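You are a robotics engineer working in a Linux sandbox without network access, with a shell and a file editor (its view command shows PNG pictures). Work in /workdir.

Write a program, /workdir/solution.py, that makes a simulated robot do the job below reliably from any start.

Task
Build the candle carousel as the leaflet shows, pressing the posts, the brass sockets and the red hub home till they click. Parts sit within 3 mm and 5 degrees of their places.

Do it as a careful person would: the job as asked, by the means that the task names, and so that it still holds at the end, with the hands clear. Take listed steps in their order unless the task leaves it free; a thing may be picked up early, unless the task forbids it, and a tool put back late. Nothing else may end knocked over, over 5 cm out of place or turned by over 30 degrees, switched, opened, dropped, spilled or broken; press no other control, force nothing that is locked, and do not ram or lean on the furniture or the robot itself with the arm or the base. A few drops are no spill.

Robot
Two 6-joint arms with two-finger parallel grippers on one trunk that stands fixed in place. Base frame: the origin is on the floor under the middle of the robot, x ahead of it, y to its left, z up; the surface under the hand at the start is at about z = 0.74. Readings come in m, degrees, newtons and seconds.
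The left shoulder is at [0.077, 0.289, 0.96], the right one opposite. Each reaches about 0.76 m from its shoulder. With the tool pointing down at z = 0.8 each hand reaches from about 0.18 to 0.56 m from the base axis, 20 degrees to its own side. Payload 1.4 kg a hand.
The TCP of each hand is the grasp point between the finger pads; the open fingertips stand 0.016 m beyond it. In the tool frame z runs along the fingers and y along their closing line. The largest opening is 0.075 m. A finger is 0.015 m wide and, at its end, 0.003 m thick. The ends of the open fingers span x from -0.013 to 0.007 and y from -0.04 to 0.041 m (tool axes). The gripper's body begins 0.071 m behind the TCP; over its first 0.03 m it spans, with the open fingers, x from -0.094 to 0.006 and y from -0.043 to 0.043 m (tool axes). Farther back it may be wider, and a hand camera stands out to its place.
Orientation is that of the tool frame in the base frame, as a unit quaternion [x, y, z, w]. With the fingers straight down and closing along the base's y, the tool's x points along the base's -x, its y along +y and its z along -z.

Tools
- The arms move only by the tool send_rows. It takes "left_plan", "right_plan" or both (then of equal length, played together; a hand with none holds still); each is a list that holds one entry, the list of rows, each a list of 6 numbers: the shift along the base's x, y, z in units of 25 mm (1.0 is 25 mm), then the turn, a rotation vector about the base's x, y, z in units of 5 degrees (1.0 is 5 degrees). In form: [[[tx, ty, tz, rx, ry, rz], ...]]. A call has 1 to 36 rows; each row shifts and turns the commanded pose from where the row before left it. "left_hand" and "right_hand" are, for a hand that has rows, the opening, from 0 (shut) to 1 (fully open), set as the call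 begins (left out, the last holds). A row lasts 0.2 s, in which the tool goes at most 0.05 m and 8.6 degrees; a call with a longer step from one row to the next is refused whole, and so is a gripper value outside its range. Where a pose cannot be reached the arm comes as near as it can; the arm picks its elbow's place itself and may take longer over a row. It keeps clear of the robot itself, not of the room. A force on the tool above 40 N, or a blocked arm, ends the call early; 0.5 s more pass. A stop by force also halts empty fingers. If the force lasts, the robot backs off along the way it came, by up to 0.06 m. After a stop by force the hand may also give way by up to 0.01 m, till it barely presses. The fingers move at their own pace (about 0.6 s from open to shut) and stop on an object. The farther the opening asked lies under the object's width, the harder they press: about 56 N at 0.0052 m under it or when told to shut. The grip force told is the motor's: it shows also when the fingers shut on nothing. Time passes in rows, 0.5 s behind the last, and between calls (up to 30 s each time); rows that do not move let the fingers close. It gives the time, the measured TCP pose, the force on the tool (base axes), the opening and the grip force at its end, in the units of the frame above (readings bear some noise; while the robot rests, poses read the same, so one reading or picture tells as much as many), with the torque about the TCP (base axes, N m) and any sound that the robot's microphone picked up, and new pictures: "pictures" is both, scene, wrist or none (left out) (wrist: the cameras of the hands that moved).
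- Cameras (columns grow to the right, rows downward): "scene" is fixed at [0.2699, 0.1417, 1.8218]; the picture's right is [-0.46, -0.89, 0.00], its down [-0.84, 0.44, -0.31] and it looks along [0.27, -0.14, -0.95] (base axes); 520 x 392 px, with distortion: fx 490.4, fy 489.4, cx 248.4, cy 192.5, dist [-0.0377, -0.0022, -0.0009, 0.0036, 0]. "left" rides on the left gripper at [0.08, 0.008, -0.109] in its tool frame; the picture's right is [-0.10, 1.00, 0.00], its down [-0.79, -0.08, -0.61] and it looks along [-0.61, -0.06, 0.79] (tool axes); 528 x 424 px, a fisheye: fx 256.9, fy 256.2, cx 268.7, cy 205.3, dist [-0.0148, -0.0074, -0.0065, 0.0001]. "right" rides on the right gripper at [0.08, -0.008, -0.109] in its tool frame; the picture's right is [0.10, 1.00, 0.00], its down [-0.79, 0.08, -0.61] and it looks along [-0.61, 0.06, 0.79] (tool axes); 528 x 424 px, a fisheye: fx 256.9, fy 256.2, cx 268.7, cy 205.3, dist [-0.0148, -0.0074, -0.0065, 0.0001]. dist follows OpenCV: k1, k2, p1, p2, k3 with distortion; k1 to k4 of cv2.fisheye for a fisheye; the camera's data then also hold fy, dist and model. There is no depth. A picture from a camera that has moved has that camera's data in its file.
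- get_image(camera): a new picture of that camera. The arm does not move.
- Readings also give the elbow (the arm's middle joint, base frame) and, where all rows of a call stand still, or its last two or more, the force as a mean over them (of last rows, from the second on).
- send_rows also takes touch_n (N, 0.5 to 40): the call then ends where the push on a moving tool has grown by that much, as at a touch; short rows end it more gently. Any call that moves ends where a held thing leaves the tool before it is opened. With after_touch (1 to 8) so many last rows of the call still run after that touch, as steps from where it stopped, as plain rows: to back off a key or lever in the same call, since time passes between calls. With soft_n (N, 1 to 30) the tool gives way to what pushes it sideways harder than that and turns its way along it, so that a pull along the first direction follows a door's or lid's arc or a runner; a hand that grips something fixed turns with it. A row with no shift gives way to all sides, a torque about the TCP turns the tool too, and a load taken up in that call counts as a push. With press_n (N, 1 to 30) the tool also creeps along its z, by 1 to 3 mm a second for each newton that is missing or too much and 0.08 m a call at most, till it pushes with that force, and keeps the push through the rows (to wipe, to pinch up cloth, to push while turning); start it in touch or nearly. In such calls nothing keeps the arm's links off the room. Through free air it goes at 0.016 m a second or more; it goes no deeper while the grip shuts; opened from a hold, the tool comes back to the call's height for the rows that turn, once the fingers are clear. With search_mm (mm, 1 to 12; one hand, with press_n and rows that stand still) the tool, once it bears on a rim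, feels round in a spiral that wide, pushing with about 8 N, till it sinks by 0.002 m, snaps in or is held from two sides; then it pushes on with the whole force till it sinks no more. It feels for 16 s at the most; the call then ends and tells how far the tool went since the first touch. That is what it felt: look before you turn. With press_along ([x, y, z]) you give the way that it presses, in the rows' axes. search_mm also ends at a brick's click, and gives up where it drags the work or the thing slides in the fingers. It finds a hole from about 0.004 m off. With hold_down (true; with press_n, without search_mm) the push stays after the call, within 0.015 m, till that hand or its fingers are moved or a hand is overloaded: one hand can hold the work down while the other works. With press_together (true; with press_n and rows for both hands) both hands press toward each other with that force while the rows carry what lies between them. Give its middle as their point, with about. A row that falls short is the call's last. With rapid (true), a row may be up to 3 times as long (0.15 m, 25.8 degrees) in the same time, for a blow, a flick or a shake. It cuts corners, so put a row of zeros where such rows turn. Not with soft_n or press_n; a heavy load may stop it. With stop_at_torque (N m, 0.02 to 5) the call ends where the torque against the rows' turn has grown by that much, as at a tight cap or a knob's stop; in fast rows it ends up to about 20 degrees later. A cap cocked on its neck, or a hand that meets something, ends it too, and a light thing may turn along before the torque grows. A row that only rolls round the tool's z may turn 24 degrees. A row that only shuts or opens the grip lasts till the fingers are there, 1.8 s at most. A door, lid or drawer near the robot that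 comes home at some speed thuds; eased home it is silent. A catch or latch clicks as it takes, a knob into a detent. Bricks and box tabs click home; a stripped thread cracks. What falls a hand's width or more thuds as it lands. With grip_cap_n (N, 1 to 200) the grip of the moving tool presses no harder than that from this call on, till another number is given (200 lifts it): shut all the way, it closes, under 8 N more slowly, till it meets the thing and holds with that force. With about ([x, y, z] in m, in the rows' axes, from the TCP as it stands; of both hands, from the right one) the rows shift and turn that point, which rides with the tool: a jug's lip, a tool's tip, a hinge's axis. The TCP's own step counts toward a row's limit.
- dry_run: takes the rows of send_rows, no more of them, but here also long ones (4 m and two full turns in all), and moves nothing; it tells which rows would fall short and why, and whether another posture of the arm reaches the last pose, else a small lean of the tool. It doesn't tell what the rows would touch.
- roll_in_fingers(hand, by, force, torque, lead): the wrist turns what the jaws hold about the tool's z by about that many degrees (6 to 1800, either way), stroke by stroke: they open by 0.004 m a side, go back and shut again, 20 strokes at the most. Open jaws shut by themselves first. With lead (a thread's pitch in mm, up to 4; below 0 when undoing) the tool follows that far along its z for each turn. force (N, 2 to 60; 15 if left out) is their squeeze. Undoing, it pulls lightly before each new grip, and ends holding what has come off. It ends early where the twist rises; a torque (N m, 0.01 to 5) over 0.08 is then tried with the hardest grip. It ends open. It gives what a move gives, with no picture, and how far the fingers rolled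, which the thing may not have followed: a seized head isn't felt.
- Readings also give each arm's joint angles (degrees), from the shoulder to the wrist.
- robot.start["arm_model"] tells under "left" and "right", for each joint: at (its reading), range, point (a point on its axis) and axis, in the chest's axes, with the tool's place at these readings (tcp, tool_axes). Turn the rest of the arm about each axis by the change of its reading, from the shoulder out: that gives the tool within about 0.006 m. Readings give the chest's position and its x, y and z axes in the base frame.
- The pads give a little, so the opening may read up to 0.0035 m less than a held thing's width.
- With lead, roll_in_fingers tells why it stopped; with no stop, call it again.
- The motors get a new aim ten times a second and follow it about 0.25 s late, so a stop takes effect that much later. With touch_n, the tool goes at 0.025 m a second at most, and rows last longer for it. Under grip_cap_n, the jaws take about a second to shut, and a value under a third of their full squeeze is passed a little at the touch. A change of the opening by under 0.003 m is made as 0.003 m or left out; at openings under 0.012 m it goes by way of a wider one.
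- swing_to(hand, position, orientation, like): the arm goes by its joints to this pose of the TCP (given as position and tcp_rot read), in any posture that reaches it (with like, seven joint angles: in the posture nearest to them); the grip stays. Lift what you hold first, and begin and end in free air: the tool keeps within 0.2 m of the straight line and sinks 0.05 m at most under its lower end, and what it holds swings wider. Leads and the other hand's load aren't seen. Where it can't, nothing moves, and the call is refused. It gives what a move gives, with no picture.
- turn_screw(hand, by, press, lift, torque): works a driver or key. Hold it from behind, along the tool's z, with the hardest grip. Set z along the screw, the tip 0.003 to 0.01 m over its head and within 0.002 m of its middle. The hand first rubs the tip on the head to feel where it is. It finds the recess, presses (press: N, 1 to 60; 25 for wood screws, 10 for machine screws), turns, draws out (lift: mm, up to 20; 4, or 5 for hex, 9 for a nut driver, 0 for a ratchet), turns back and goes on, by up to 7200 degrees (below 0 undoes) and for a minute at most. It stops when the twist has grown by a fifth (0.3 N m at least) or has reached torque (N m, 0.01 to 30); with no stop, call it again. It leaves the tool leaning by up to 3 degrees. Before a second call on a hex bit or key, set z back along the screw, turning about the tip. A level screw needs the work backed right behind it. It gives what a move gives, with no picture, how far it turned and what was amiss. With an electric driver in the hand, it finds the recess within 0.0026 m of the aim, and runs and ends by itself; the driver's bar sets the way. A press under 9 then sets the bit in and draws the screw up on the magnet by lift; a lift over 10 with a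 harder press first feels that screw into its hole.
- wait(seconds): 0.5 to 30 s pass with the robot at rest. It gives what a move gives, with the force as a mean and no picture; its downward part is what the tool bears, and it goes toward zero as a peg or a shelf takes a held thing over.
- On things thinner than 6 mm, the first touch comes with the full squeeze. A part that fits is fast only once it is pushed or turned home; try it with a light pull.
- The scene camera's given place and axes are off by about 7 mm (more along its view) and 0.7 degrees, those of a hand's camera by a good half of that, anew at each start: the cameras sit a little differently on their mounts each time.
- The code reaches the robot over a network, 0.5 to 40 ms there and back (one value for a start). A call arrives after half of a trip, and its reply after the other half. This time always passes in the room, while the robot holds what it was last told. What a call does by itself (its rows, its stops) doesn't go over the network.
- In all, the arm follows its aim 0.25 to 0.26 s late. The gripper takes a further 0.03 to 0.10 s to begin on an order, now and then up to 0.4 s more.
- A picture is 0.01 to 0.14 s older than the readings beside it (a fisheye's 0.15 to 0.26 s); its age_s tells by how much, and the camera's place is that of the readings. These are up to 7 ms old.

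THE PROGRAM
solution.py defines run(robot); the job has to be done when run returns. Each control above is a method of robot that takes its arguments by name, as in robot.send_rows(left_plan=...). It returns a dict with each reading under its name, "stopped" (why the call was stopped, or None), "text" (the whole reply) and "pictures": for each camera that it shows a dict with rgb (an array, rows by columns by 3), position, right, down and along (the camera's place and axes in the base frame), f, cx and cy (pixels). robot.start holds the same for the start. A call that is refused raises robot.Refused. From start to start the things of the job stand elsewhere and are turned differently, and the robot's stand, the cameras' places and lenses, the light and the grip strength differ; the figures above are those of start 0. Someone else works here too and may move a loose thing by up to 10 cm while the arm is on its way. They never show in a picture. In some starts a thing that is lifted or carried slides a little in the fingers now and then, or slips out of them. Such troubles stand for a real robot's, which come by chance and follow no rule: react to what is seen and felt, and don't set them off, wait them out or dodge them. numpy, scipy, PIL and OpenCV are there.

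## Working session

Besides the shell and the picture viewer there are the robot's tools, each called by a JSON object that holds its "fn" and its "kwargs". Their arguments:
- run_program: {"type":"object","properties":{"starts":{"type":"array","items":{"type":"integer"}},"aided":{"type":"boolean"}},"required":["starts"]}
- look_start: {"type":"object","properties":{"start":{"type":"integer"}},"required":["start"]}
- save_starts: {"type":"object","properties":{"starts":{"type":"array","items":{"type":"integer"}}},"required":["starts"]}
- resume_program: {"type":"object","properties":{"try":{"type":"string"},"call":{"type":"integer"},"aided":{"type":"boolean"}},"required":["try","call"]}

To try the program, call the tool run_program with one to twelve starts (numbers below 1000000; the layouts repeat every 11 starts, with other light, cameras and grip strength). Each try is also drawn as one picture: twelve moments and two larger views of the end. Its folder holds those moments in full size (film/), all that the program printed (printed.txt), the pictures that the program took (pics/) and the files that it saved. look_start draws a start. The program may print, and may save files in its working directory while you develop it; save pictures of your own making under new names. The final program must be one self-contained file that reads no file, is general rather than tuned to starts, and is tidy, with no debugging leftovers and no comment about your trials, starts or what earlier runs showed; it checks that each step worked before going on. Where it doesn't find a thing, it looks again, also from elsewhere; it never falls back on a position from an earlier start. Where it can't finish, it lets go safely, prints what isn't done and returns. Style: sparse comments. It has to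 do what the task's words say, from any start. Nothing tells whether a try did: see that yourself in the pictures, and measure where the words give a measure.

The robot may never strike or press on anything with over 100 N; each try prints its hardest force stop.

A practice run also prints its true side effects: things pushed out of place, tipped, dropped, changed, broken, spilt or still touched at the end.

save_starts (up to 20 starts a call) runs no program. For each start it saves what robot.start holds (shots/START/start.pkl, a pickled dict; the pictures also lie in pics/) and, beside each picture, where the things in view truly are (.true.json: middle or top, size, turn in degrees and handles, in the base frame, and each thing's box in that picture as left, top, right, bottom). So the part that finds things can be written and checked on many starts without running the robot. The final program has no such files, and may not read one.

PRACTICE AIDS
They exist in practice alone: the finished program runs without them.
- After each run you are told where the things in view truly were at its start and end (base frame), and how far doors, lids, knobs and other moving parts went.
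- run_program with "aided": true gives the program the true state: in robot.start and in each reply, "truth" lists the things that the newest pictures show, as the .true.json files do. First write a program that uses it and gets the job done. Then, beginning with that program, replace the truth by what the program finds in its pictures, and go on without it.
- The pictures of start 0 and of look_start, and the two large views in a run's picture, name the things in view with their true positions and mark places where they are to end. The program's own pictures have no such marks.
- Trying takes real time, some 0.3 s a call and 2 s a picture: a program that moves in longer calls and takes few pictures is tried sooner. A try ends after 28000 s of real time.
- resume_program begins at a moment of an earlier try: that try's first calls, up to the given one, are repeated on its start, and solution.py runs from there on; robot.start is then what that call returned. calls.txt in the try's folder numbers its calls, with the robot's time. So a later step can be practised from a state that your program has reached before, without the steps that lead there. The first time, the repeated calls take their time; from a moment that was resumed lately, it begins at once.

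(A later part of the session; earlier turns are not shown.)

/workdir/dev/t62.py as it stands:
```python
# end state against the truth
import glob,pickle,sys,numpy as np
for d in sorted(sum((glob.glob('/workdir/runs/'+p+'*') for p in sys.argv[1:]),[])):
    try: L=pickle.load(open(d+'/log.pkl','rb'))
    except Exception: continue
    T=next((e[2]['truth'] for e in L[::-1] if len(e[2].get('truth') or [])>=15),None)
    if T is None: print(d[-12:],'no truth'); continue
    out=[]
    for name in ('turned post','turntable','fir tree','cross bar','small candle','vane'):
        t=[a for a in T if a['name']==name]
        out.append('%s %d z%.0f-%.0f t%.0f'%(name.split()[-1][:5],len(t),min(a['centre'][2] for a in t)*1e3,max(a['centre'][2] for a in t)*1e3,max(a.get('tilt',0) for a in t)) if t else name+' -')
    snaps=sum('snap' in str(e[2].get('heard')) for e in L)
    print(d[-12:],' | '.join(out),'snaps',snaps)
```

{"fn": "run_program", "kwargs": {"starts": [100,101,102,103,104,105,106,107,108,109,110,111], "aided": true}}

```text
start 100: the program ran to its end; ended at 1633 s after 987 calls; force stops 0; side effects: none; picture: runs/038_start100/film.png
truly, at the start (base frame, m): carousel base middle [0.502, -0.034, 0.765], turned -93.0 degrees; turntable middle [0.562, 0.169, 0.825], turned -93.0 degrees; fir tree middle [0.571, -0.233, 0.785], turned -7.0 degrees; small candle middle [0.608, -0.363, 0.782], turned -7.0 degrees; fir tree middle [0.566, -0.282, 0.785], turned -7.0 degrees; small candle middle [0.603, -0.413, 0.782], turned -7.0 degrees; fir tree middle [0.56, -0.332, 0.785], turned -7.0 degrees; small candle middle [0.597, -0.462, 0.782], turned -7.0 degrees; cross bar middle [0.384, -0.299, 0.746], turned -80.0 degrees; vane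 middle [0.37, 0.376, 0.766], turned 16.0 degrees; vane middle [0.383, 0.332, 0.766], turned 16.0 degrees; vane middle [0.395, 0.289, 0.766], turned 16.0 degrees; vane middle [0.408, 0.246, 0.766], turned 16.0 degrees; vane middle [0.42, 0.203, 0.766], turned 16.0 degrees; vane middle [0.433, 0.16, 0.766], turned 16.0 degrees; turned post middle [0.62, -0.264, 0.828], turned -7.0 degrees
truly, at the end (base frame, m): carousel base middle [0.465, -0.019, 0.765], turned -98.0 degrees; turntable middle [0.465, -0.02, 0.853], turned 159.0 degrees; fir tree middle [0.479, 0.015, 0.802], turned -119.0 degrees; small candle middle [0.554, -0.032, 0.804], turned 68.0 degrees; fir tree middle [0.488, -0.049, 0.802], turned -154.0 degrees; small candle middle [0.424, 0.06, 0.804], turned 40.0 degrees; fir tree middle [0.428, -0.025, 0.802], turned -17.0 degrees; small candle middle [0.404, -0.086, 0.804], turned 33.0 degrees; cross bar middle [0.465, -0.02, 0.9], turned 82.0 degrees; vane middle [0.514, -0.065, 0.947], turned -43.0 degrees; vane middle [0.529, 0.001, 0.947], turned 17.0 degrees; vane middle [0.48, 0.046, 0.947], turned 77.0 degrees; vane middle [0.415, 0.026, 0.947], turned 137.0 degrees; vane middle [0.401, -0.04, 0.947], turned -163.0 degrees; vane middle [0.45, -0.085, 0.947], turned -103.0 degrees; turned post middle [0.454, -0.097, 0.83], turned 18.0 degrees
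The carousel is built.
cpu 227 calls 987

start 101: the program ran to its end; ended at 1647 s after 996 calls; force stops 0; side effects: none; picture: runs/038_start101/film.png
truly, at the start (base frame, m): carousel base middle [0.538, -0.04, 0.765], turned -89.0 degrees; turntable middle [0.623, 0.176, 0.825], turned -100.0 degrees; fir tree middle [0.526, -0.251, 0.785], turned 7.0 degrees; small candle middle [0.592, -0.369, 0.782], turned 7.0 degrees; fir tree middle [0.532, -0.301, 0.785], turned 7.0 degrees; small candle middle [0.598, -0.419, 0.782], turned 7.0 degrees; fir tree middle [0.538, -0.35, 0.785], turned 7.0 degrees; small candle middle [0.604, -0.468, 0.782], turned 7.0 degrees; cross bar middle [0.367, -0.28, 0.746], turned -116.0 degrees; vane middle [0.446, 0.362, 0.766], turned -6.0 degrees; vane middle [0.441, 0.318, 0.766], turned -6.0 degrees; vane middle [0.436, 0.273, 0.766], turned -6.0 degrees; vane middle [0.431, 0.228, 0.766], turned -6.0 degrees; vane middle [0.426, 0.183, 0.766], turned -6.0 degrees; vane middle [0.422, 0.139, 0.766], turned -6.0 degrees; turned post middle [0.58, -0.27, 0.828], turned 7.0 degrees
truly, at the end (base frame, m): carousel base middle [0.462, -0.044, 0.765], turned -91.0 degrees; turntable middle [0.462, -0.044, 0.853], turned 25.0 degrees; fir tree middle [0.478, -0.078, 0.802], turned 91.0 degrees; small candle middle [0.552, -0.047, 0.804], turned 91.0 degrees; fir tree middle [0.425, -0.041, 0.802], turned 18.0 degrees; small candle middle [0.412, 0.03, 0.804], turned 63.0 degrees; fir tree middle [0.484, -0.014, 0.802], turned -31.0 degrees; small candle middle [0.409, -0.117, 0.804], turned 52.0 degrees; cross bar middle [0.463, -0.045, 0.9], turned -91.0 degrees; vane middle [0.507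, -0.095, 0.947], turned -49.0 degrees; vane middle [0.528, -0.031, 0.947], turned 11.0 degrees; vane middle [0.484, 0.019, 0.947], turned 71.0 degrees; vane middle [0.418, 0.006, 0.947], turned 131.0 degrees; vane middle [0.396, -0.057, 0.947], turned -169.0 degrees; vane middle [0.441, -0.108, 0.947], turned -109.0 degrees; turned post middle [0.461, -0.122, 0.83], turned 29.0 degrees
The carousel is built.
cpu 220 calls 996

start 102: the program ran to its end; ended at 232 s after 162 calls; force stops 0; side effects: none; picture: runs/038_start102/film.png
truly, at the start (base frame, m): carousel base middle [0.492, -0.046, 0.765], turned -89.0 degrees; turntable middle [0.554, 0.153, 0.825], turned -82.0 degrees; fir tree middle [0.549, -0.215, 0.785], turned -10.0 degrees; small candle middle [0.579, -0.347, 0.782], turned -10.0 degrees; fir tree middle [0.541, -0.264, 0.785], turned -10.0 degrees; small candle middle [0.571, -0.396, 0.782], turned -10.0 degrees; fir tree middle [0.532, -0.313, 0.785], turned -10.0 degrees; small candle middle [0.563, -0.445, 0.782], turned -10.0 degrees; cross bar middle [0.396, -0.309, 0.746], turned -99.0 degrees; vane middle [0.421, 0.394, 0.766], turned -6.0 degrees; vane middle [0.416, 0.349, 0.766], turned -6.0 degrees; vane middle [0.411, 0.304, 0.766], turned -6.0 degrees; vane middle [0.406, 0.26, 0.766], turned -6.0 degrees; vane middle [0.401, 0.215, 0.766], turned -6.0 degrees; vane middle [0.396, 0.17, 0.766], turned -6.0 degrees; turned post middle [0.596, -0.248, 0.828], turned -10.0 degrees
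truly, at the end (base frame, m): carousel base middle [0.492, -0.046, 0.765], turned -89.0 degrees; turntable middle [0.554, 0.153, 0.825], turned -82.0 degrees; fir tree middle [0.549, -0.215, 0.785], turned -10.0 degrees; small candle middle [0.579, -0.347, 0.782], turned -10.0 degrees; fir tree middle [0.541, -0.264, 0.785], turned -10.0 degrees; small candle middle [0.571, -0.396, 0.782], turned -10.0 degrees; fir tree middle [0.532, -0.313, 0.785], turned -10.0 degrees; small candle middle [0.563, -0.445, 0.782], turned -10.0 degrees; cross bar middle [0.396, -0.309, 0.746], turned -99.0 degrees; vane middle [0.421, 0.394, 0.766], turned -6.0 degrees; vane middle [0.416, 0.349, 0.766], turned -6.0 degrees; vane middle [0.411, 0.304, 0.766], turned -6.0 degrees; vane middle [0.406, 0.26, 0.766], turned -6.0 degrees; vane middle [0.401, 0.215, 0.766], turned -6.0 degrees; vane middle [0.396, 0.17, 0.766], turned -6.0 degrees; turned post middle [0.596, -0.248, 0.828], turned -10.0 degrees
Gave up: the base is not where it was
Not fitted: post, post, turntable, tree, tree, tree, bar, socket, socket, socket, candle, candle, candle, hub, vane, vane, vane, vane, vane, vane
cpu 84 calls 162

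start 103: the program ran to its end; ended at 1572 s after 970 calls; force stops 0; side effects: none; picture: runs/038_start103/film.png
truly, at the start (base frame, m): carousel base middle [0.471, -0.027, 0.765], turned -90.0 degrees; turntable middle [0.576, 0.164, 0.825], turned -87.0 degrees; fir tree middle [0.565, -0.228, 0.785], turned 0.0 degrees; small candle middle [0.618, -0.352, 0.782], turned 0.0 degrees; fir tree middle [0.565, -0.278, 0.785], turned 0.0 degrees; small candle middle [0.618, -0.402, 0.782], turned 0.0 degrees; fir tree middle [0.566, -0.328, 0.785], turned 0.0 degrees; small candle middle [0.618, -0.452, 0.782], turned 0.0 degrees; cross bar middle [0.402, -0.26, 0.746], turned -110.0 degrees; vane middle [0.397, 0.414, 0.766], turned 5.0 degrees; vane middle [0.401, 0.369, 0.766], turned 5.0 degrees; vane middle [0.405, 0.324, 0.766], turned 5.0 degrees; vane middle [0.408, 0.279, 0.766], turned 5.0 degrees; vane middle [0.412, 0.235, 0.766], turned 5.0 degrees; vane middle [0.416, 0.19, 0.766], turned 5.0 degrees; turned post middle [0.617, -0.252, 0.828], turned 0.0 degrees
truly, at the end (base frame, m): carousel base middle [0.465, -0.014, 0.765], turned -89.0 degrees; turntable middle [0.466, -0.014, 0.853], turned 14.0 degrees; fir tree middle [0.474, -0.05, 0.802], turned 83.0 degrees; small candle middle [0.555, -0.011, 0.804], turned 86.0 degrees; fir tree middle [0.43, -0.003, 0.802], turned 30.0 degrees; small candle middle [0.413, 0.06, 0.804], turned 56.0 degrees; fir tree middle [0.493, 0.012, 0.802], turned -52.0 degrees; small candle middle [0.415, -0.088, 0.804], turned 47.0 degrees; cross bar middle [0.466, -0.013, 0.9], turned -89.0 degrees; vane middle [0.513, -0.061, 0.947], turned -45.0 degrees; vane middle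 [0.531, 0.004, 0.947], turned 15.0 degrees; vane middle [0.483, 0.051, 0.947], turned 75.0 degrees; vane middle [0.418, 0.034, 0.947], turned 135.0 degrees; vane middle [0.401, -0.031, 0.947], turned -165.0 degrees; vane middle [0.448, -0.078, 0.947], turned -105.0 degrees; turned post middle [0.467, -0.092, 0.83], turned 23.0 degrees
The carousel is built.
cpu 197 calls 970

start 104: the program ran to its end; ended at 1630 s after 999 calls; force stops 0; side effects: none; picture: runs/038_start104/film.png
truly, at the start (base frame, m): carousel base middle [0.499, -0.036, 0.765], turned -95.0 degrees; turntable middle [0.577, 0.193, 0.825], turned -90.0 degrees; fir tree middle [0.539, -0.228, 0.785], turned 2.0 degrees; small candle middle [0.595, -0.351, 0.782], turned 2.0 degrees; fir tree middle [0.541, -0.278, 0.785], turned 2.0 degrees; small candle middle [0.597, -0.401, 0.782], turned 2.0 degrees; fir tree middle [0.542, -0.328, 0.785], turned 2.0 degrees; small candle middle [0.598, -0.451, 0.782], turned 2.0 degrees; cross bar middle [0.397, -0.307, 0.746], turned -71.0 degrees; vane middle [0.455, 0.365, 0.766], turned -28.0 degrees; vane middle [0.434, 0.326, 0.766], turned -28.0 degrees; vane middle [0.413, 0.286, 0.766], turned -28.0 degrees; vane middle [0.392, 0.246, 0.766], turned -28.0 degrees; vane middle [0.371, 0.206, 0.766], turned -28.0 degrees; vane middle [0.349, 0.167, 0.766], turned -28.0 degrees; turned post middle [0.592, -0.251, 0.828], turned 2.0 degrees
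truly, at the end (base frame, m): carousel base middle [0.471, -0.014, 0.765], turned -97.0 degrees; turntable middle [0.471, -0.014, 0.853], turned 2.0 degrees; fir tree middle [0.472, -0.051, 0.802], turned 40.0 degrees; small candle middle [0.56, -0.025, 0.804], turned 77.0 degrees; fir tree middle [0.438, 0.003, 0.802], turned 32.0 degrees; small candle middle [0.43, 0.065, 0.804], turned 39.0 degrees; fir tree middle [0.503, 0.005, 0.802], turned -55.0 degrees; small candle middle [0.411, -0.082, 0.804], turned 39.0 degrees; cross bar middle [0.472, -0.014, 0.9], turned 83.0 degrees; vane middle [0.517, -0.063, 0.947], turned -47.0 degrees; vane middle [0.537, 0.001, 0.947], turned 13.0 degrees; vane middle [0.491, 0.05, 0.947], turned 73.0 degrees; vane middle [0.425, 0.035, 0.947], turned 133.0 degrees; vane middle [0.406, -0.03, 0.947], turned -167.0 degrees; vane middle [0.452, -0.079, 0.947], turned -107.0 degrees; turned post middle [0.462, -0.092, 0.83], turned 25.0 degrees
The carousel is built.
cpu 229 calls 999

start 105: the program ran to its end; ended at 1593 s after 987 calls; force stops 0; side effects: none; picture: runs/038_start105/film.png
truly, at the start (base frame, m): carousel base middle [0.464, -0.04, 0.765], turned -84.0 degrees; turntable middle [0.586, 0.194, 0.825], turned -92.0 degrees; fir tree middle [0.517, -0.234, 0.785], turned 8.0 degrees; small candle middle [0.585, -0.351, 0.782], turned 8.0 degrees; fir tree middle [0.523, -0.284, 0.785], turned 8.0 degrees; small candle middle [0.592, -0.401, 0.782], turned 8.0 degrees; fir tree middle [0.53, -0.333, 0.785], turned 8.0 degrees; small candle middle [0.598, -0.45, 0.782], turned 8.0 degrees; cross bar middle [0.397, -0.315, 0.746], turned -78.0 degrees; vane middle [0.388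, 0.38, 0.766], turned 6.0 degrees; vane middle [0.393, 0.336, 0.766], turned 6.0 degrees; vane middle [0.398, 0.291, 0.766], turned 6.0 degrees; vane middle [0.403, 0.246, 0.766], turned 6.0 degrees; vane middle [0.409, 0.201, 0.766], turned 6.0 degrees; vane middle [0.414, 0.157, 0.766], turned 6.0 degrees; turned post middle [0.571, -0.252, 0.828], turned 8.0 degrees
truly, at the end (base frame, m): carousel base middle [0.46, -0.02, 0.765], turned -81.0 degrees; turntable middle [0.46, -0.02, 0.853], turned 165.0 degrees; fir tree middle [0.47, 0.016, 0.802], turned -116.0 degrees; small candle middle [0.548, -0.006, 0.804], turned 104.0 degrees; fir tree middle [0.486, -0.046, 0.802], turned -136.0 degrees; small candle middle [0.396, 0.044, 0.804], turned 64.0 degrees; fir tree middle [0.424, -0.029, 0.802], turned -24.0 degrees; small candle middle [0.419, -0.101, 0.804], turned 51.0 degrees; cross bar middle [0.46, -0.02, 0.9], turned 99.0 degrees; vane middle [0.507, -0.068, 0.947], turned -46.0 degrees; vane middle [0.525, -0.003, 0.947], turned 14.0 degrees; vane middle [0.478, 0.045, 0.947], turned 74.0 degrees; vane middle [0.413, 0.028, 0.947], turned 134.0 degrees; vane middle [0.394, -0.037, 0.947], turned -166.0 degrees; vane middle [0.442, -0.085, 0.947], turned -106.0 degrees; turned post middle [0.471, -0.097, 0.83], turned 32.0 degrees
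The carousel is built.
cpu 196 calls 987

start 106: the program ran to its end; ended at 1631 s after 1010 calls; force stops 0; side effects: none; picture: runs/038_start106/film.png
truly, at the start (base frame, m): carousel base middle [0.493, -0.041, 0.765], turned -95.0 degrees; turntable middle [0.595, 0.155, 0.825], turned -90.0 degrees; fir tree middle [0.559, -0.237, 0.785], turned -9.0 degrees; small candle middle [0.592, -0.369, 0.782], turned -9.0 degrees; fir tree middle [0.551, -0.287, 0.785], turned -9.0 degrees; small candle middle [0.584, -0.418, 0.782], turned -9.0 degrees; fir tree middle [0.544, -0.336, 0.785], turned -9.0 degrees; small candle middle [0.577, -0.468, 0.782], turned -9.0 degrees; cross bar middle [0.365, -0.303, 0.746], turned -75.0 degrees; vane middle [0.481, 0.386, 0.766], turned -6.0 degrees; vane middle [0.477, 0.341, 0.766], turned -6.0 degrees; vane middle [0.472, 0.297, 0.766], turned -6.0 degrees; vane middle [0.468, 0.252, 0.766], turned -6.0 degrees; vane middle [0.463, 0.207, 0.766], turned -6.0 degrees; vane middle [0.458, 0.162, 0.766], turned -6.0 degrees; turned post middle [0.606, -0.27, 0.828], turned -9.0 degrees
truly, at the end (base frame, m): carousel base middle [0.466, -0.021, 0.765], turned -97.0 degrees; turntable middle [0.467, -0.021, 0.853], turned 24.0 degrees; fir tree middle [0.482, -0.055, 0.802], turned 94.0 degrees; small candle middle [0.556, -0.032, 0.804], turned 68.0 degrees; fir tree middle [0.43, -0.017, 0.802], turned 35.0 degrees; small candle middle [0.423, 0.058, 0.804], turned 50.0 degrees; fir tree middle [0.488, 0.009, 0.802], turned -50.0 degrees; small candle middle [0.407, -0.089, 0.804], turned 32.0 degrees; cross bar middle [0.467, -0.021, 0.9], turned 83.0 degrees; vane middle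 [0.512, -0.07, 0.947], turned -47.0 degrees; vane middle [0.532, -0.006, 0.947], turned 13.0 degrees; vane middle [0.487, 0.043, 0.947], turned 73.0 degrees; vane middle [0.421, 0.029, 0.947], turned 133.0 degrees; vane middle [0.401, -0.036, 0.947], turned -167.0 degrees; vane middle [0.446, -0.085, 0.947], turned -107.0 degrees; turned post middle [0.457, -0.098, 0.83], turned 16.0 degrees
The carousel is built.
cpu 206 calls 1010

start 107: the program ran to its end; ended at 1689 s after 1075 calls; force stops 0; side effects: none; picture: runs/038_start107/film.png
truly, at the start (base frame, m): carousel base middle [0.53, -0.028, 0.765], turned -91.0 degrees; turntable middle [0.554, 0.179, 0.825], turned -92.0 degrees; fir tree middle [0.505, -0.203, 0.785], turned 7.0 degrees; small candle middle [0.571, -0.321, 0.782], turned 7.0 degrees; fir tree middle [0.511, -0.253, 0.785], turned 7.0 degrees; small candle middle [0.577, -0.37, 0.782], turned 7.0 degrees; fir tree middle [0.517, -0.302, 0.785], turned 7.0 degrees; small candle middle [0.583, -0.42, 0.782], turned 7.0 degrees; cross bar middle [0.395, -0.323, 0.746], turned -90.0 degrees; vane middle [0.362, 0.387, 0.766], turned 10.0 degrees; vane middle [0.37, 0.342, 0.766], turned 10.0 degrees; vane middle [0.378, 0.298, 0.766], turned 10.0 degrees; vane middle [0.385, 0.254, 0.766], turned 10.0 degrees; vane middle [0.393, 0.209, 0.766], turned 10.0 degrees; vane middle [0.401, 0.165, 0.766], turned 10.0 degrees; turned post middle [0.56, -0.222, 0.828], turned 7.0 degrees
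truly, at the end (base frame, m): carousel base middle [0.469, -0.018, 0.765], turned -94.0 degrees; turntable middle [0.469, -0.018, 0.853], turned -5.0 degrees; fir tree middle [0.466, -0.055, 0.802], turned 48.0 degrees; small candle middle [0.559, -0.025, 0.804], turned 89.0 degrees; fir tree middle [0.439, 0.004, 0.802], turned 28.0 degrees; small candle middle [0.423, 0.059, 0.804], turned 60.0 degrees; fir tree middle [0.503, -0.002, 0.802], turned -58.0 degrees; small candle middle [0.412, -0.088, 0.804], turned 41.0 degrees; cross bar middle [0.47, -0.018, 0.9], turned 86.0 degrees; vane middle [0.516, -0.066, 0.947], turned -46.0 degrees; vane middle [0.534, -0.001, 0.947], turned 14.0 degrees; vane middle [0.487, 0.047, 0.947], turned 74.0 degrees; vane middle [0.422, 0.031, 0.947], turned 134.0 degrees; vane middle [0.404, -0.034, 0.947], turned -166.0 degrees; vane middle [0.451, -0.082, 0.947], turned -106.0 degrees; turned post middle [0.463, -0.095, 0.83], turned 25.0 degrees
The carousel is built.
cpu 206 calls 1075

start 108: the program ran to its end; ended at 1715 s after 1082 calls; force stops 0; side effects: none; picture: runs/038_start108/film.png
truly, at the start (base frame, m): carousel base middle [0.529, -0.039, 0.765], turned -96.0 degrees; turntable middle [0.543, 0.188, 0.825], turned -84.0 degrees; fir tree middle [0.541, -0.223, 0.785], turned 8.0 degrees; small candle middle [0.611, -0.339, 0.782], turned 8.0 degrees; fir tree middle [0.548, -0.272, 0.785], turned 8.0 degrees; small candle middle [0.618, -0.388, 0.782], turned 8.0 degrees; fir tree middle [0.556, -0.322, 0.785], turned 8.0 degrees; small candle middle [0.625, -0.438, 0.782], turned 8.0 degrees; cross bar middle [0.426, -0.305, 0.746], turned -106.0 degrees; vane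 middle [0.423, 0.361, 0.766], turned -28.0 degrees; vane middle [0.403, 0.321, 0.766], turned -28.0 degrees; vane middle [0.382, 0.281, 0.766], turned -28.0 degrees; vane middle [0.361, 0.241, 0.766], turned -28.0 degrees; vane middle [0.34, 0.201, 0.766], turned -28.0 degrees; vane middle [0.319, 0.161, 0.766], turned -28.0 degrees; turned post middle [0.596, -0.24, 0.828], turned 8.0 degrees
truly, at the end (base frame, m): carousel base middle [0.469, -0.019, 0.765], turned -98.0 degrees; turntable middle [0.469, -0.019, 0.853], turned 36.0 degrees; fir tree middle [0.491, -0.049, 0.802], turned 118.0 degrees; small candle middle [0.558, -0.033, 0.804], turned 81.0 degrees; fir tree middle [0.432, -0.024, 0.802], turned 69.0 degrees; small candle middle [0.428, 0.061, 0.804], turned 52.0 degrees; fir tree middle [0.484, 0.015, 0.802], turned -15.0 degrees; small candle middle [0.406, -0.085, 0.804], turned 44.0 degrees; cross bar middle [0.469, -0.02, 0.9], turned -98.0 degrees; vane middle [0.516, -0.067, 0.947], turned -46.0 degrees; vane middle [0.534, -0.002, 0.947], turned 14.0 degrees; vane middle [0.422, 0.029, 0.947], turned 134.0 degrees; vane middle [0.404, -0.036, 0.947], turned -166.0 degrees; vane middle [0.451, -0.084, 0.947], turned -106.0 degrees; vane middle [0.487, 0.045, 0.947], turned 74.0 degrees; turned post middle [0.457, -0.097, 0.83], turned 30.0 degrees
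The carousel is built.
cpu 214 calls 1082

start 109: the program ran to its end; ended at 1650 s after 1042 calls; force stops 0; side effects: none; picture: runs/038_start109/film.png
truly, at the start (base frame, m): carousel base middle [0.496, -0.037, 0.765], turned -92.0 degrees; turntable middle [0.556, 0.167, 0.825], turned -80.0 degrees; fir tree middle [0.574, -0.217, 0.785], turned -8.0 degrees; small candle middle [0.607, -0.349, 0.782], turned -8.0 degrees; fir tree middle [0.567, -0.267, 0.785], turned -8.0 degrees; small candle middle [0.6, -0.398, 0.782], turned -8.0 degrees; fir tree middle [0.56, -0.316, 0.785], turned -8.0 degrees; small candle middle [0.593, -0.447, 0.782], turned -8.0 degrees; cross bar middle [0.43, -0.317, 0.746], turned -67.0 degrees; vane middle [0.405, 0.347, 0.766], turned -3.0 degrees; vane middle [0.402, 0.302, 0.766], turned -3.0 degrees; vane middle [0.4, 0.257, 0.766], turned -3.0 degrees; vane middle [0.398, 0.212, 0.766], turned -3.0 degrees; vane middle [0.395, 0.167, 0.766], turned -3.0 degrees; vane middle [0.393, 0.122, 0.766], turned -3.0 degrees; turned post middle [0.622, -0.25, 0.828], turned -8.0 degrees
truly, at the end (base frame, m): carousel base middle [0.454, -0.046, 0.765], turned -98.0 degrees; turntable middle [0.455, -0.046, 0.853], turned -2.0 degrees; fir tree middle [0.453, -0.083, 0.802], turned 68.0 degrees; small candle middle [0.543, -0.059, 0.804], turned 68.0 degrees; fir tree middle [0.423, -0.027, 0.802], turned 12.0 degrees; small candle middle [0.414, 0.034, 0.804], turned 36.0 degrees; fir tree middle [0.487, -0.029, 0.802], turned -77.0 degrees; small candle middle [0.393, -0.112, 0.804], turned 28.0 degrees; cross bar middle [0.455, -0.047, 0.9], turned 82.0 degrees; vane middle [0.497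, -0.098, 0.947], turned -51.0 degrees; vane middle [0.521, -0.035, 0.947], turned 9.0 degrees; vane middle [0.478, 0.017, 0.947], turned 69.0 degrees; vane middle [0.412, 0.006, 0.947], turned 129.0 degrees; vane middle [0.388, -0.057, 0.947], turned -171.0 degrees; vane middle [0.431, -0.109, 0.947], turned -111.0 degrees; turned post middle [0.443, -0.124, 0.83], turned 12.0 degrees
The carousel is built.
cpu 223 calls 1042

start 110: the program ran to its end; ended at 1577 s after 967 calls; force stops 0; side effects: none; picture: runs/038_start110/film.png
truly, at the start (base frame, m): carousel base middle [0.484, -0.053, 0.765], turned -90.0 degrees; turntable middle [0.603, 0.161, 0.825], turned -97.0 degrees; fir tree middle [0.532, -0.232, 0.785], turned 1.0 degrees; small candle middle [0.586, -0.356, 0.782], turned 1.0 degrees; fir tree middle [0.533, -0.282, 0.785], turned 1.0 degrees; small candle middle [0.587, -0.406, 0.782], turned 1.0 degrees; fir tree middle [0.533, -0.332, 0.785], turned 1.0 degrees; small candle middle [0.587, -0.456, 0.782], turned 1.0 degrees; cross bar middle [0.385, -0.33, 0.746], turned -100.0 degrees; vane middle [0.473, 0.332, 0.766], turned -12.0 degrees; vane middle [0.463, 0.288, 0.766], turned -12.0 degrees; vane middle [0.453, 0.244, 0.766], turned -12.0 degrees; vane middle [0.444, 0.2, 0.766], turned -12.0 degrees; vane middle [0.434, 0.156, 0.766], turned -12.0 degrees; vane middle [0.424, 0.112, 0.766], turned -12.0 degrees; turned post middle [0.584, -0.256, 0.828], turned 1.0 degrees
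truly, at the end (base frame, m): carousel base middle [0.452, -0.07, 0.765], turned -93.0 degrees; turntable middle [0.452, -0.07, 0.853], turned 5.0 degrees; fir tree middle [0.455, -0.106, 0.802], turned 79.0 degrees; small candle middle [0.542, -0.074, 0.804], turned 83.0 degrees; fir tree middle [0.418, -0.054, 0.802], turned 17.0 degrees; small candle middle [0.403, 0.006, 0.803], turned 44.0 degrees; fir tree middle [0.482, -0.048, 0.802], turned -56.0 degrees; small candle middle [0.396, -0.141, 0.804], turned 32.0 degrees; cross bar middle [0.452, -0.07, 0.9], turned -93.0 degrees; vane middle [0.489, -0.126, 0.947], turned -57.0 degrees; vane middle [0.519, -0.066, 0.947], turned 3.0 degrees; vane middle [0.482, -0.01, 0.947], turned 63.0 degrees; vane middle [0.415, -0.013, 0.947], turned 123.0 degrees; vane middle [0.385, -0.073, 0.947], turned -177.0 degrees; vane middle [0.422, -0.13, 0.947], turned -117.0 degrees; turned post middle [0.448, -0.148, 0.83], turned 18.0 degrees
The carousel is built.
cpu 209 calls 967

start 111: the program ran to its end; ended at 1689 s after 996 calls; force stops 0; side effects: none; picture: runs/038_start111/film.png
truly, at the start (base frame, m): carousel base middle [0.502, -0.034, 0.765], turned -93.0 degrees; turntable middle [0.562, 0.169, 0.825], turned -93.0 degrees; fir tree middle [0.571, -0.233, 0.785], turned -7.0 degrees; small candle middle [0.608, -0.363, 0.782], turned -7.0 degrees; fir tree middle [0.566, -0.282, 0.785], turned -7.0 degrees; small candle middle [0.603, -0.413, 0.782], turned -7.0 degrees; fir tree middle [0.56, -0.332, 0.785], turned -7.0 degrees; small candle middle [0.597, -0.462, 0.782], turned -7.0 degrees; cross bar middle [0.384, -0.299, 0.746], turned -80.0 degrees; vane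 middle [0.37, 0.376, 0.766], turned 16.0 degrees; vane middle [0.383, 0.332, 0.766], turned 16.0 degrees; vane middle [0.395, 0.289, 0.766], turned 16.0 degrees; vane middle [0.408, 0.246, 0.766], turned 16.0 degrees; vane middle [0.42, 0.203, 0.766], turned 16.0 degrees; vane middle [0.433, 0.16, 0.766], turned 16.0 degrees; turned post middle [0.62, -0.264, 0.828], turned -7.0 degrees
truly, at the end (base frame, m): carousel base middle [0.465, -0.021, 0.765], turned -96.0 degrees; turntable middle [0.465, -0.021, 0.853], turned 162.0 degrees; fir tree middle [0.476, 0.014, 0.802], turned -134.0 degrees; small candle middle [0.555, -0.03, 0.804], turned 78.0 degrees; fir tree middle [0.489, -0.049, 0.802], turned 166.0 degrees; small candle middle [0.421, 0.057, 0.804], turned 40.0 degrees; fir tree middle [0.428, -0.029, 0.802], turned 121.0 degrees; small candle middle [0.406, -0.09, 0.804], turned 32.0 degrees; cross bar middle [0.464, -0.022, 0.9], turned 84.0 degrees; vane middle [0.511, -0.07, 0.947], turned -46.0 degrees; vane middle [0.446, -0.086, 0.947], turned -106.0 degrees; vane middle [0.399, -0.037, 0.947], turned -166.0 degrees; vane middle [0.418, 0.028, 0.947], turned 134.0 degrees; vane middle [0.483, 0.044, 0.947], turned 74.0 degrees; vane middle [0.53, -0.005, 0.947], turned 14.0 degrees; turned post middle [0.457, -0.099, 0.83], turned 17.0 degrees
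The carousel is built.
cpu 239 calls 996
```

```bash
cd /workdir/dev; python3 t62.py 038; grep -c TROUBLE ../runs/038_*/notes.txt; head -120 ../runs/038_start102/notes.txt | cut -c1-170
```

```text
038_start100 post 1 z830-830 t0 | turnt 1 z853-853 t0 | tree 3 z802-802 t0 | bar 1 z900-900 t0 | candl 3 z804-804 t1 | vane 6 z947-947 t2 snaps 6
038_start101 post 1 z830-830 t0 | turnt 1 z853-853 t0 | tree 3 z802-802 t0 | bar 1 z900-900 t0 | candl 3 z804-804 t1 | vane 6 z947-947 t2 snaps 6
038_start102 post 1 z828-828 t0 | turnt 1 z825-825 t0 | tree 3 z785-785 t0 | bar 1 z746-746 t0 | candl 3 z782-782 t0 | vane 6 z766-766 t2 snaps 0
038_start103 post 1 z830-830 t0 | turnt 1 z853-853 t0 | tree 3 z802-802 t0 | bar 1 z900-900 t0 | candl 3 z804-804 t1 | vane 6 z947-947 t2 snaps 6
038_start104 post 1 z830-830 t0 | turnt 1 z853-853 t0 | tree 3 z802-802 t0 | bar 1 z900-900 t0 | candl 3 z804-804 t1 | vane 6 z947-947 t2 snaps 6
038_start105 post 1 z830-830 t0 | turnt 1 z853-853 t0 | tree 3 z802-802 t0 | bar 1 z900-900 t0 | candl 3 z804-804 t2 | vane 6 z947-947 t2 snaps 6
038_start106 post 1 z830-830 t0 | turnt 1 z853-853 t0 | tree 3 z802-802 t0 | bar 1 z900-900 t0 | candl 3 z804-804 t1 | vane 6 z947-947 t2 snaps 6
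038_start107 post 1 z830-830 t0 | turnt 1 z853-853 t0 | tree 3 z802-802 t0 | bar 1 z900-900 t0 | candl 3 z804-804 t1 | vane 6 z947-947 t2 snaps 6
038_start108 post 1 z830-830 t0 | turnt 1 z853-853 t0 | tree 3 z802-802 t0 | bar 1 z900-900 t0 | candl 3 z804-804 t1 | vane 6 z947-947 t2 snaps 6
038_start109 post 1 z830-830 t0 | turnt 1 z853-853 t0 | tree 3 z802-802 t0 | bar 1 z900-900 t0 | candl 3 z804-804 t0 | vane 6 z947-947 t2 snaps 6
038_start110 post 1 z830-830 t0 | turnt 1 z853-853 t0 | tree 3 z802-802 t0 | bar 1 z900-900 t0 | candl 3 z803-804 t1 | vane 6 z947-947 t2 snaps 6
038_start111 post 1 z830-830 t0 | turnt 1 z853-853 t0 | tree 3 z802-802 t0 | bar 1 z900-900 t0 | candl 3 z804-804 t1 | vane 6 z947-947 t2 snaps 6
../runs/038_start100/notes.txt:0
../runs/038_start101/notes.txt:0
../runs/038_start102/notes.txt:10
../runs/038_start103/notes.txt:0
../runs/038_start104/notes.txt:0
../runs/038_start105/notes.txt:0
../runs/038_start106/notes.txt:0
../runs/038_start107/notes.txt:0
../runs/038_start108/notes.txt:1
../runs/038_start109/notes.txt:1
../runs/038_start110/notes.txt:0
../runs/038_start111/notes.txt:1
0 route 2 0 1
1 route 2 0 1
3   fit right tray:0.24/44 post:0.85/20 post:0.74/51 cand:0.92/13 cand:0.92/14 cand:0.92/15 tree:0.87/14 tree:0.83/14 tree:0.84/9 sock:0.79/26 sock:0.83/27 sock:0.72/30 s
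3   fit right post:0.85/20 post:0.72/51 cand:0.92/12 cand:0.92/14 cand:0.92/14 tree:0.87/14 tree:0.81/15 tree:0.86/9 sock:0.78/27 sock:0.83/26 sock:0.72/30 s2.2
3 find tray [0.56 -0.34 0.74] 0.725 [0.24 0.85 0.722 0.92 0.923 0.922 0.871 0.809 0.784 0.828 0.72]
3   fit right bar:0.92/98 s1.8
3 find bar [0.41 -0.31 0.74] 0.917 [0.917]
3 route 2 0 1
5   fit left bar:0.70/47 s0.4
5   fit left base:0.81/113 s1.0
5 find base [0.50 -0.05 0.74] 0.811 [0.811]
5   fit left rack:0.79/65 vane:0.81/50 vane:0.87/50 vane:0.89/53 vane:0.89/54 vane:0.88/53 vane:0.82/51 s1.8
5 find rack [0.36 0.29 0.74] 0.849 [0.795 0.806 0.869 0.886 0.889 0.88 0.824]
5   fit left turn:0.78/158 s1.3
5 find turntable [0.56 0.15 0.74] 0.776 [0.776]
5   fit left hub:0.82/46 s0.7
5 find hub [0.63 0.35 0.74] 0.821 [0.821]
5 route 2 0 1
7   fit right base:0.92/98 s1.9
7   fit right bar:0.89/72 s1.8
7   fit right tray:0.29/51 post:0.62/34 post:0.86/50 cand:0.91/15 cand:0.92/14 cand:0.92/13 tree:0.89/13 tree:0.86/13 tree:0.86/15 sock:0.78/38 sock:0.79/35 sock:0.83/35 
7   fit right post:0.62/34 post:0.86/50 cand:0.91/15 cand:0.92/14 cand:0.92/13 tree:0.90/15 tree:0.86/13 tree:0.85/16 sock:0.78/38 sock:0.79/35 sock:0.85/35 s1.4
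7 find tray [0.56 -0.35 0.74] 0.737 [0.291 0.619 0.862 0.913 0.922 0.92 0.902 0.857 0.85 0.784 0.79 0.847]
7 route 2 0 1
9   fit left base:0.81/94 s1.8
9   fit left rack:0.81/12 vane:0.85/49 vane:0.88/49 vane:0.88/53 vane:0.90/57 vane:0.88/60 vane:0.81/60 s2.1
9   fit left turn:0.80/196 s1.3
9   fit left hub:0.89/90 s0.5
9 route 2 0 1
11   fit right base:0.76/180 s1.9
11   fit right rack:0.25/51 vane:0.37/38 vane:0.77/22 vane:0.76/22 vane:0.73/18 vane:0.66/17 vane:0.54/22 s1.3
11   fit right vane:0.37/38 vane:0.77/22 vane:0.76/22 vane:0.73/18 vane:0.67/17 vane:0.54/21 s1.3
11   fit right rack:0.25/51 vane:0.37/38 vane:0.77/22 vane:0.76/22 vane:0.73/18 vane:0.67/17 vane:0.54/23 s1.1
11   fit right vane:0.37/38 vane:0.77/22 vane:0.75/22 vane:0.74/18 vane:0.66/17 vane:0.54/22 s0.9
11   fit right turn:0.47/110 s1.4
11   fit right turn:0.48/111 s1.2
11   fit right bar:0.84/34 s0.7
11 route 2 0 1
13   fit left base:0.85/144 s2.0
13   fit left rack:0.91/18 vane:0.87/65 vane:0.90/60 vane:0.90/39 vane:0.87/27 vane:0.83/13 s3.2
13   fit left turn:0.78/185 s0.9
13   fit left hub:0.91/87 s0.4
13   fit left bar:0.74/52 s1.3
13 route 2 0 1
15   fit right base:0.88/139 s0.3
15   fit right turn:0.44/29 s1.0
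15   fit right turn:0.43/31 s0.5
15   fit right bar:0.92/94 s1.3
15 route 2 0 1
17   fit left base:0.84/102 s1.3
17   fit left rack:0.82/86 vane:0.81/44 vane:0.87/45 vane:0.87/28 vane:0.87/42 vane:0.87/47 vane:0.82/46 s2.2
17   fit left turn:0.80/131 s0.6
17   fit left hub:0.84/68 s0.6
17 route 2 0 1
18 route 2 0 1
20   fit scene base:0.91/138 s0.9
20   fit scene rack:0.89/84 vane:0.90/34 vane:0.89/34 vane:0.89/33 vane:0.90/33 vane:0.89/33 vane:0.88/34 s0.7
20   fit scene turn:0.79/111 s0.4
20   fit scene hub:0.89/74 s0.4
20   fit scene bar:0.92/72 s0.7
20   fit scene tray:0.83/80 post:0.88/21 post:0.88/21 cand:0.93/8 cand:0.92/8 cand:0.92/8 tree:0.88/9 tree:0.91/7 tree:0.91/6 sock:0.90/22 sock:0.88/22 sock:0.87/20 s1.7
20 find tray [0.56 -0.34 0.74] 0.87 [0.828 0.882 0.88 0.9 0.883 0.87]
20 STEP 0 post cpu 28 wall 127
20 draw [-39.1 21.2 0.0] pin 7.35 0.0445 1.38e-09
20 draw [-19.5 10.6 0.0] pin 7.34 0.0445 0.0222
22 route 2 0 1
24   fit right base:0.69/153 s1.3
26   fit right base:0.61/135 s2.3
26   fit right base:0.56/134 s1.0
29   fit right base:0.29/69 s1.1
29   fit right base:0.30/71 s1.1
29 TROUBLE the base is not where it was drag grasp look
32   fit scene tray:0.83/81 post:0.88/22 post:0.89/21 cand:0.93/8 cand:0.92/8 cand:0.92/8 tree:0.90/7 tree:0.91/7 tree:0.91/6 sock:0.90/22 sock:0.89/21 sock:0.87/20 s1.2
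32   fit scene rack:0.90/81 vane:0.89/34 vane:0.89/34 vane:0.89/34 vane:0.89/33 vane:0.89/34 vane:0.88/34 s0.4
32   fit scene turn:0.75/111 s0.3
32   fit scene hub:0.90/74 s0.3
32   fit scene bar:0.90/62 s0.5
32   fit scene base:0.89/104 s0.3
32 find base [0.49 -0.05 0.74] 0.888 [0.888]
33   fit left base:0.85/51 s0.6
33   fit left rack:0.80/83 vane:0.90/35 vane:0.89/39 vane:0.80/40 vane:0.88/41 vane:0.87/39 vane:0.88/12 s1.3
33   fit left turn:0.79/125 s0.2
34   fit right base:0.31/67 s1.8
34   fit right base:0.31/69 s1.9
34   fit right rack:0.41/2 vane:0.82/54 vane:0.64/5 s1.1
34   fit right turn:0.56/75 s2.8
34   fit right turn:0.59/77 s1.0
34   fit right hub:0.84/9 s1.0
34 withdraw [16.0 9.4 46.4]
35 draw [-39.3 21.6 0.0] pin 7.1 0.0449 1.25e-09
35 draw [-19.7 10.8 0.0] pin 7.11 0.0449 0.0224
37 route 2 0 1
39   fit right base:0.69/153 s2.0
41   fit right base:0.57/134 s2.1
41   fit right base:0.56/135 s0.6
43   fit right base:0.30/66 s0.8
43   fit right base:0.31/67 s0.8
43 TROUBLE the base is not where it was drag grasp look
46   fit scene tray:0.83/80 post:0.88/22 post:0.89/21 cand:0.93/8 cand:0.92/9 cand:0.92/8 tree:0.90/7 tree:0.91/6 tree:0.91/5 sock:0.90/22 sock:0.89/21 sock:0.88/20 s1.0
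46   fit scene rack:0.90/81 vane:0.89/34 vane:0.89/34 vane:0.89/34 vane:0.89/34 vane:0.89/34 vane:0.88/34 s0.4
46   fit scene turn:0.75/110 s0.2
46   fit scene hub:0.88/74 s0.2
46   fit scene bar:0.92/60 s0.2
46   fit scene base:0.89/104 s0.3
46 find base [0.49 -0.05 0.74] 0.894 [0.894]
47   fit left base:0.85/51 s0.4
47   fit left rack:0.79/82 vane:0.87/35 vane:0.89/38 vane:0.83/40 vane:0.88/40 vane:0.88/40 vane:0.89/12 s0.8
47   fit left turn:0.80/125 s0.2
48   fit right base:0.27/67 s1.4
48   fit right base:0.28/67 s1.3
48   fit right tray:0.20/4 s0.9
48   fit right rack:0.55/4 vane:0.81/52 vane:0.83/19 vane:0.83/13 vane:0.72/5 vane:0.71/4 vane:0.78/3 s1.2
48   fit right turn:0.62/80 s2.0
48   fit right turn:0.63/79 s0.7
48   fit right hub:0.89/9 s0.8
48 withdraw [16.1 9.3 46.4]
49 draw [-39.2 21.7 0.0] pin 7.09 0.0448 1.38e-09
49 draw [-19.6 10.9 0.0] pin 7.1 0.0448 0.0224
51 route 2 0 1
53   fit right base:0.69/153 s2.3
```

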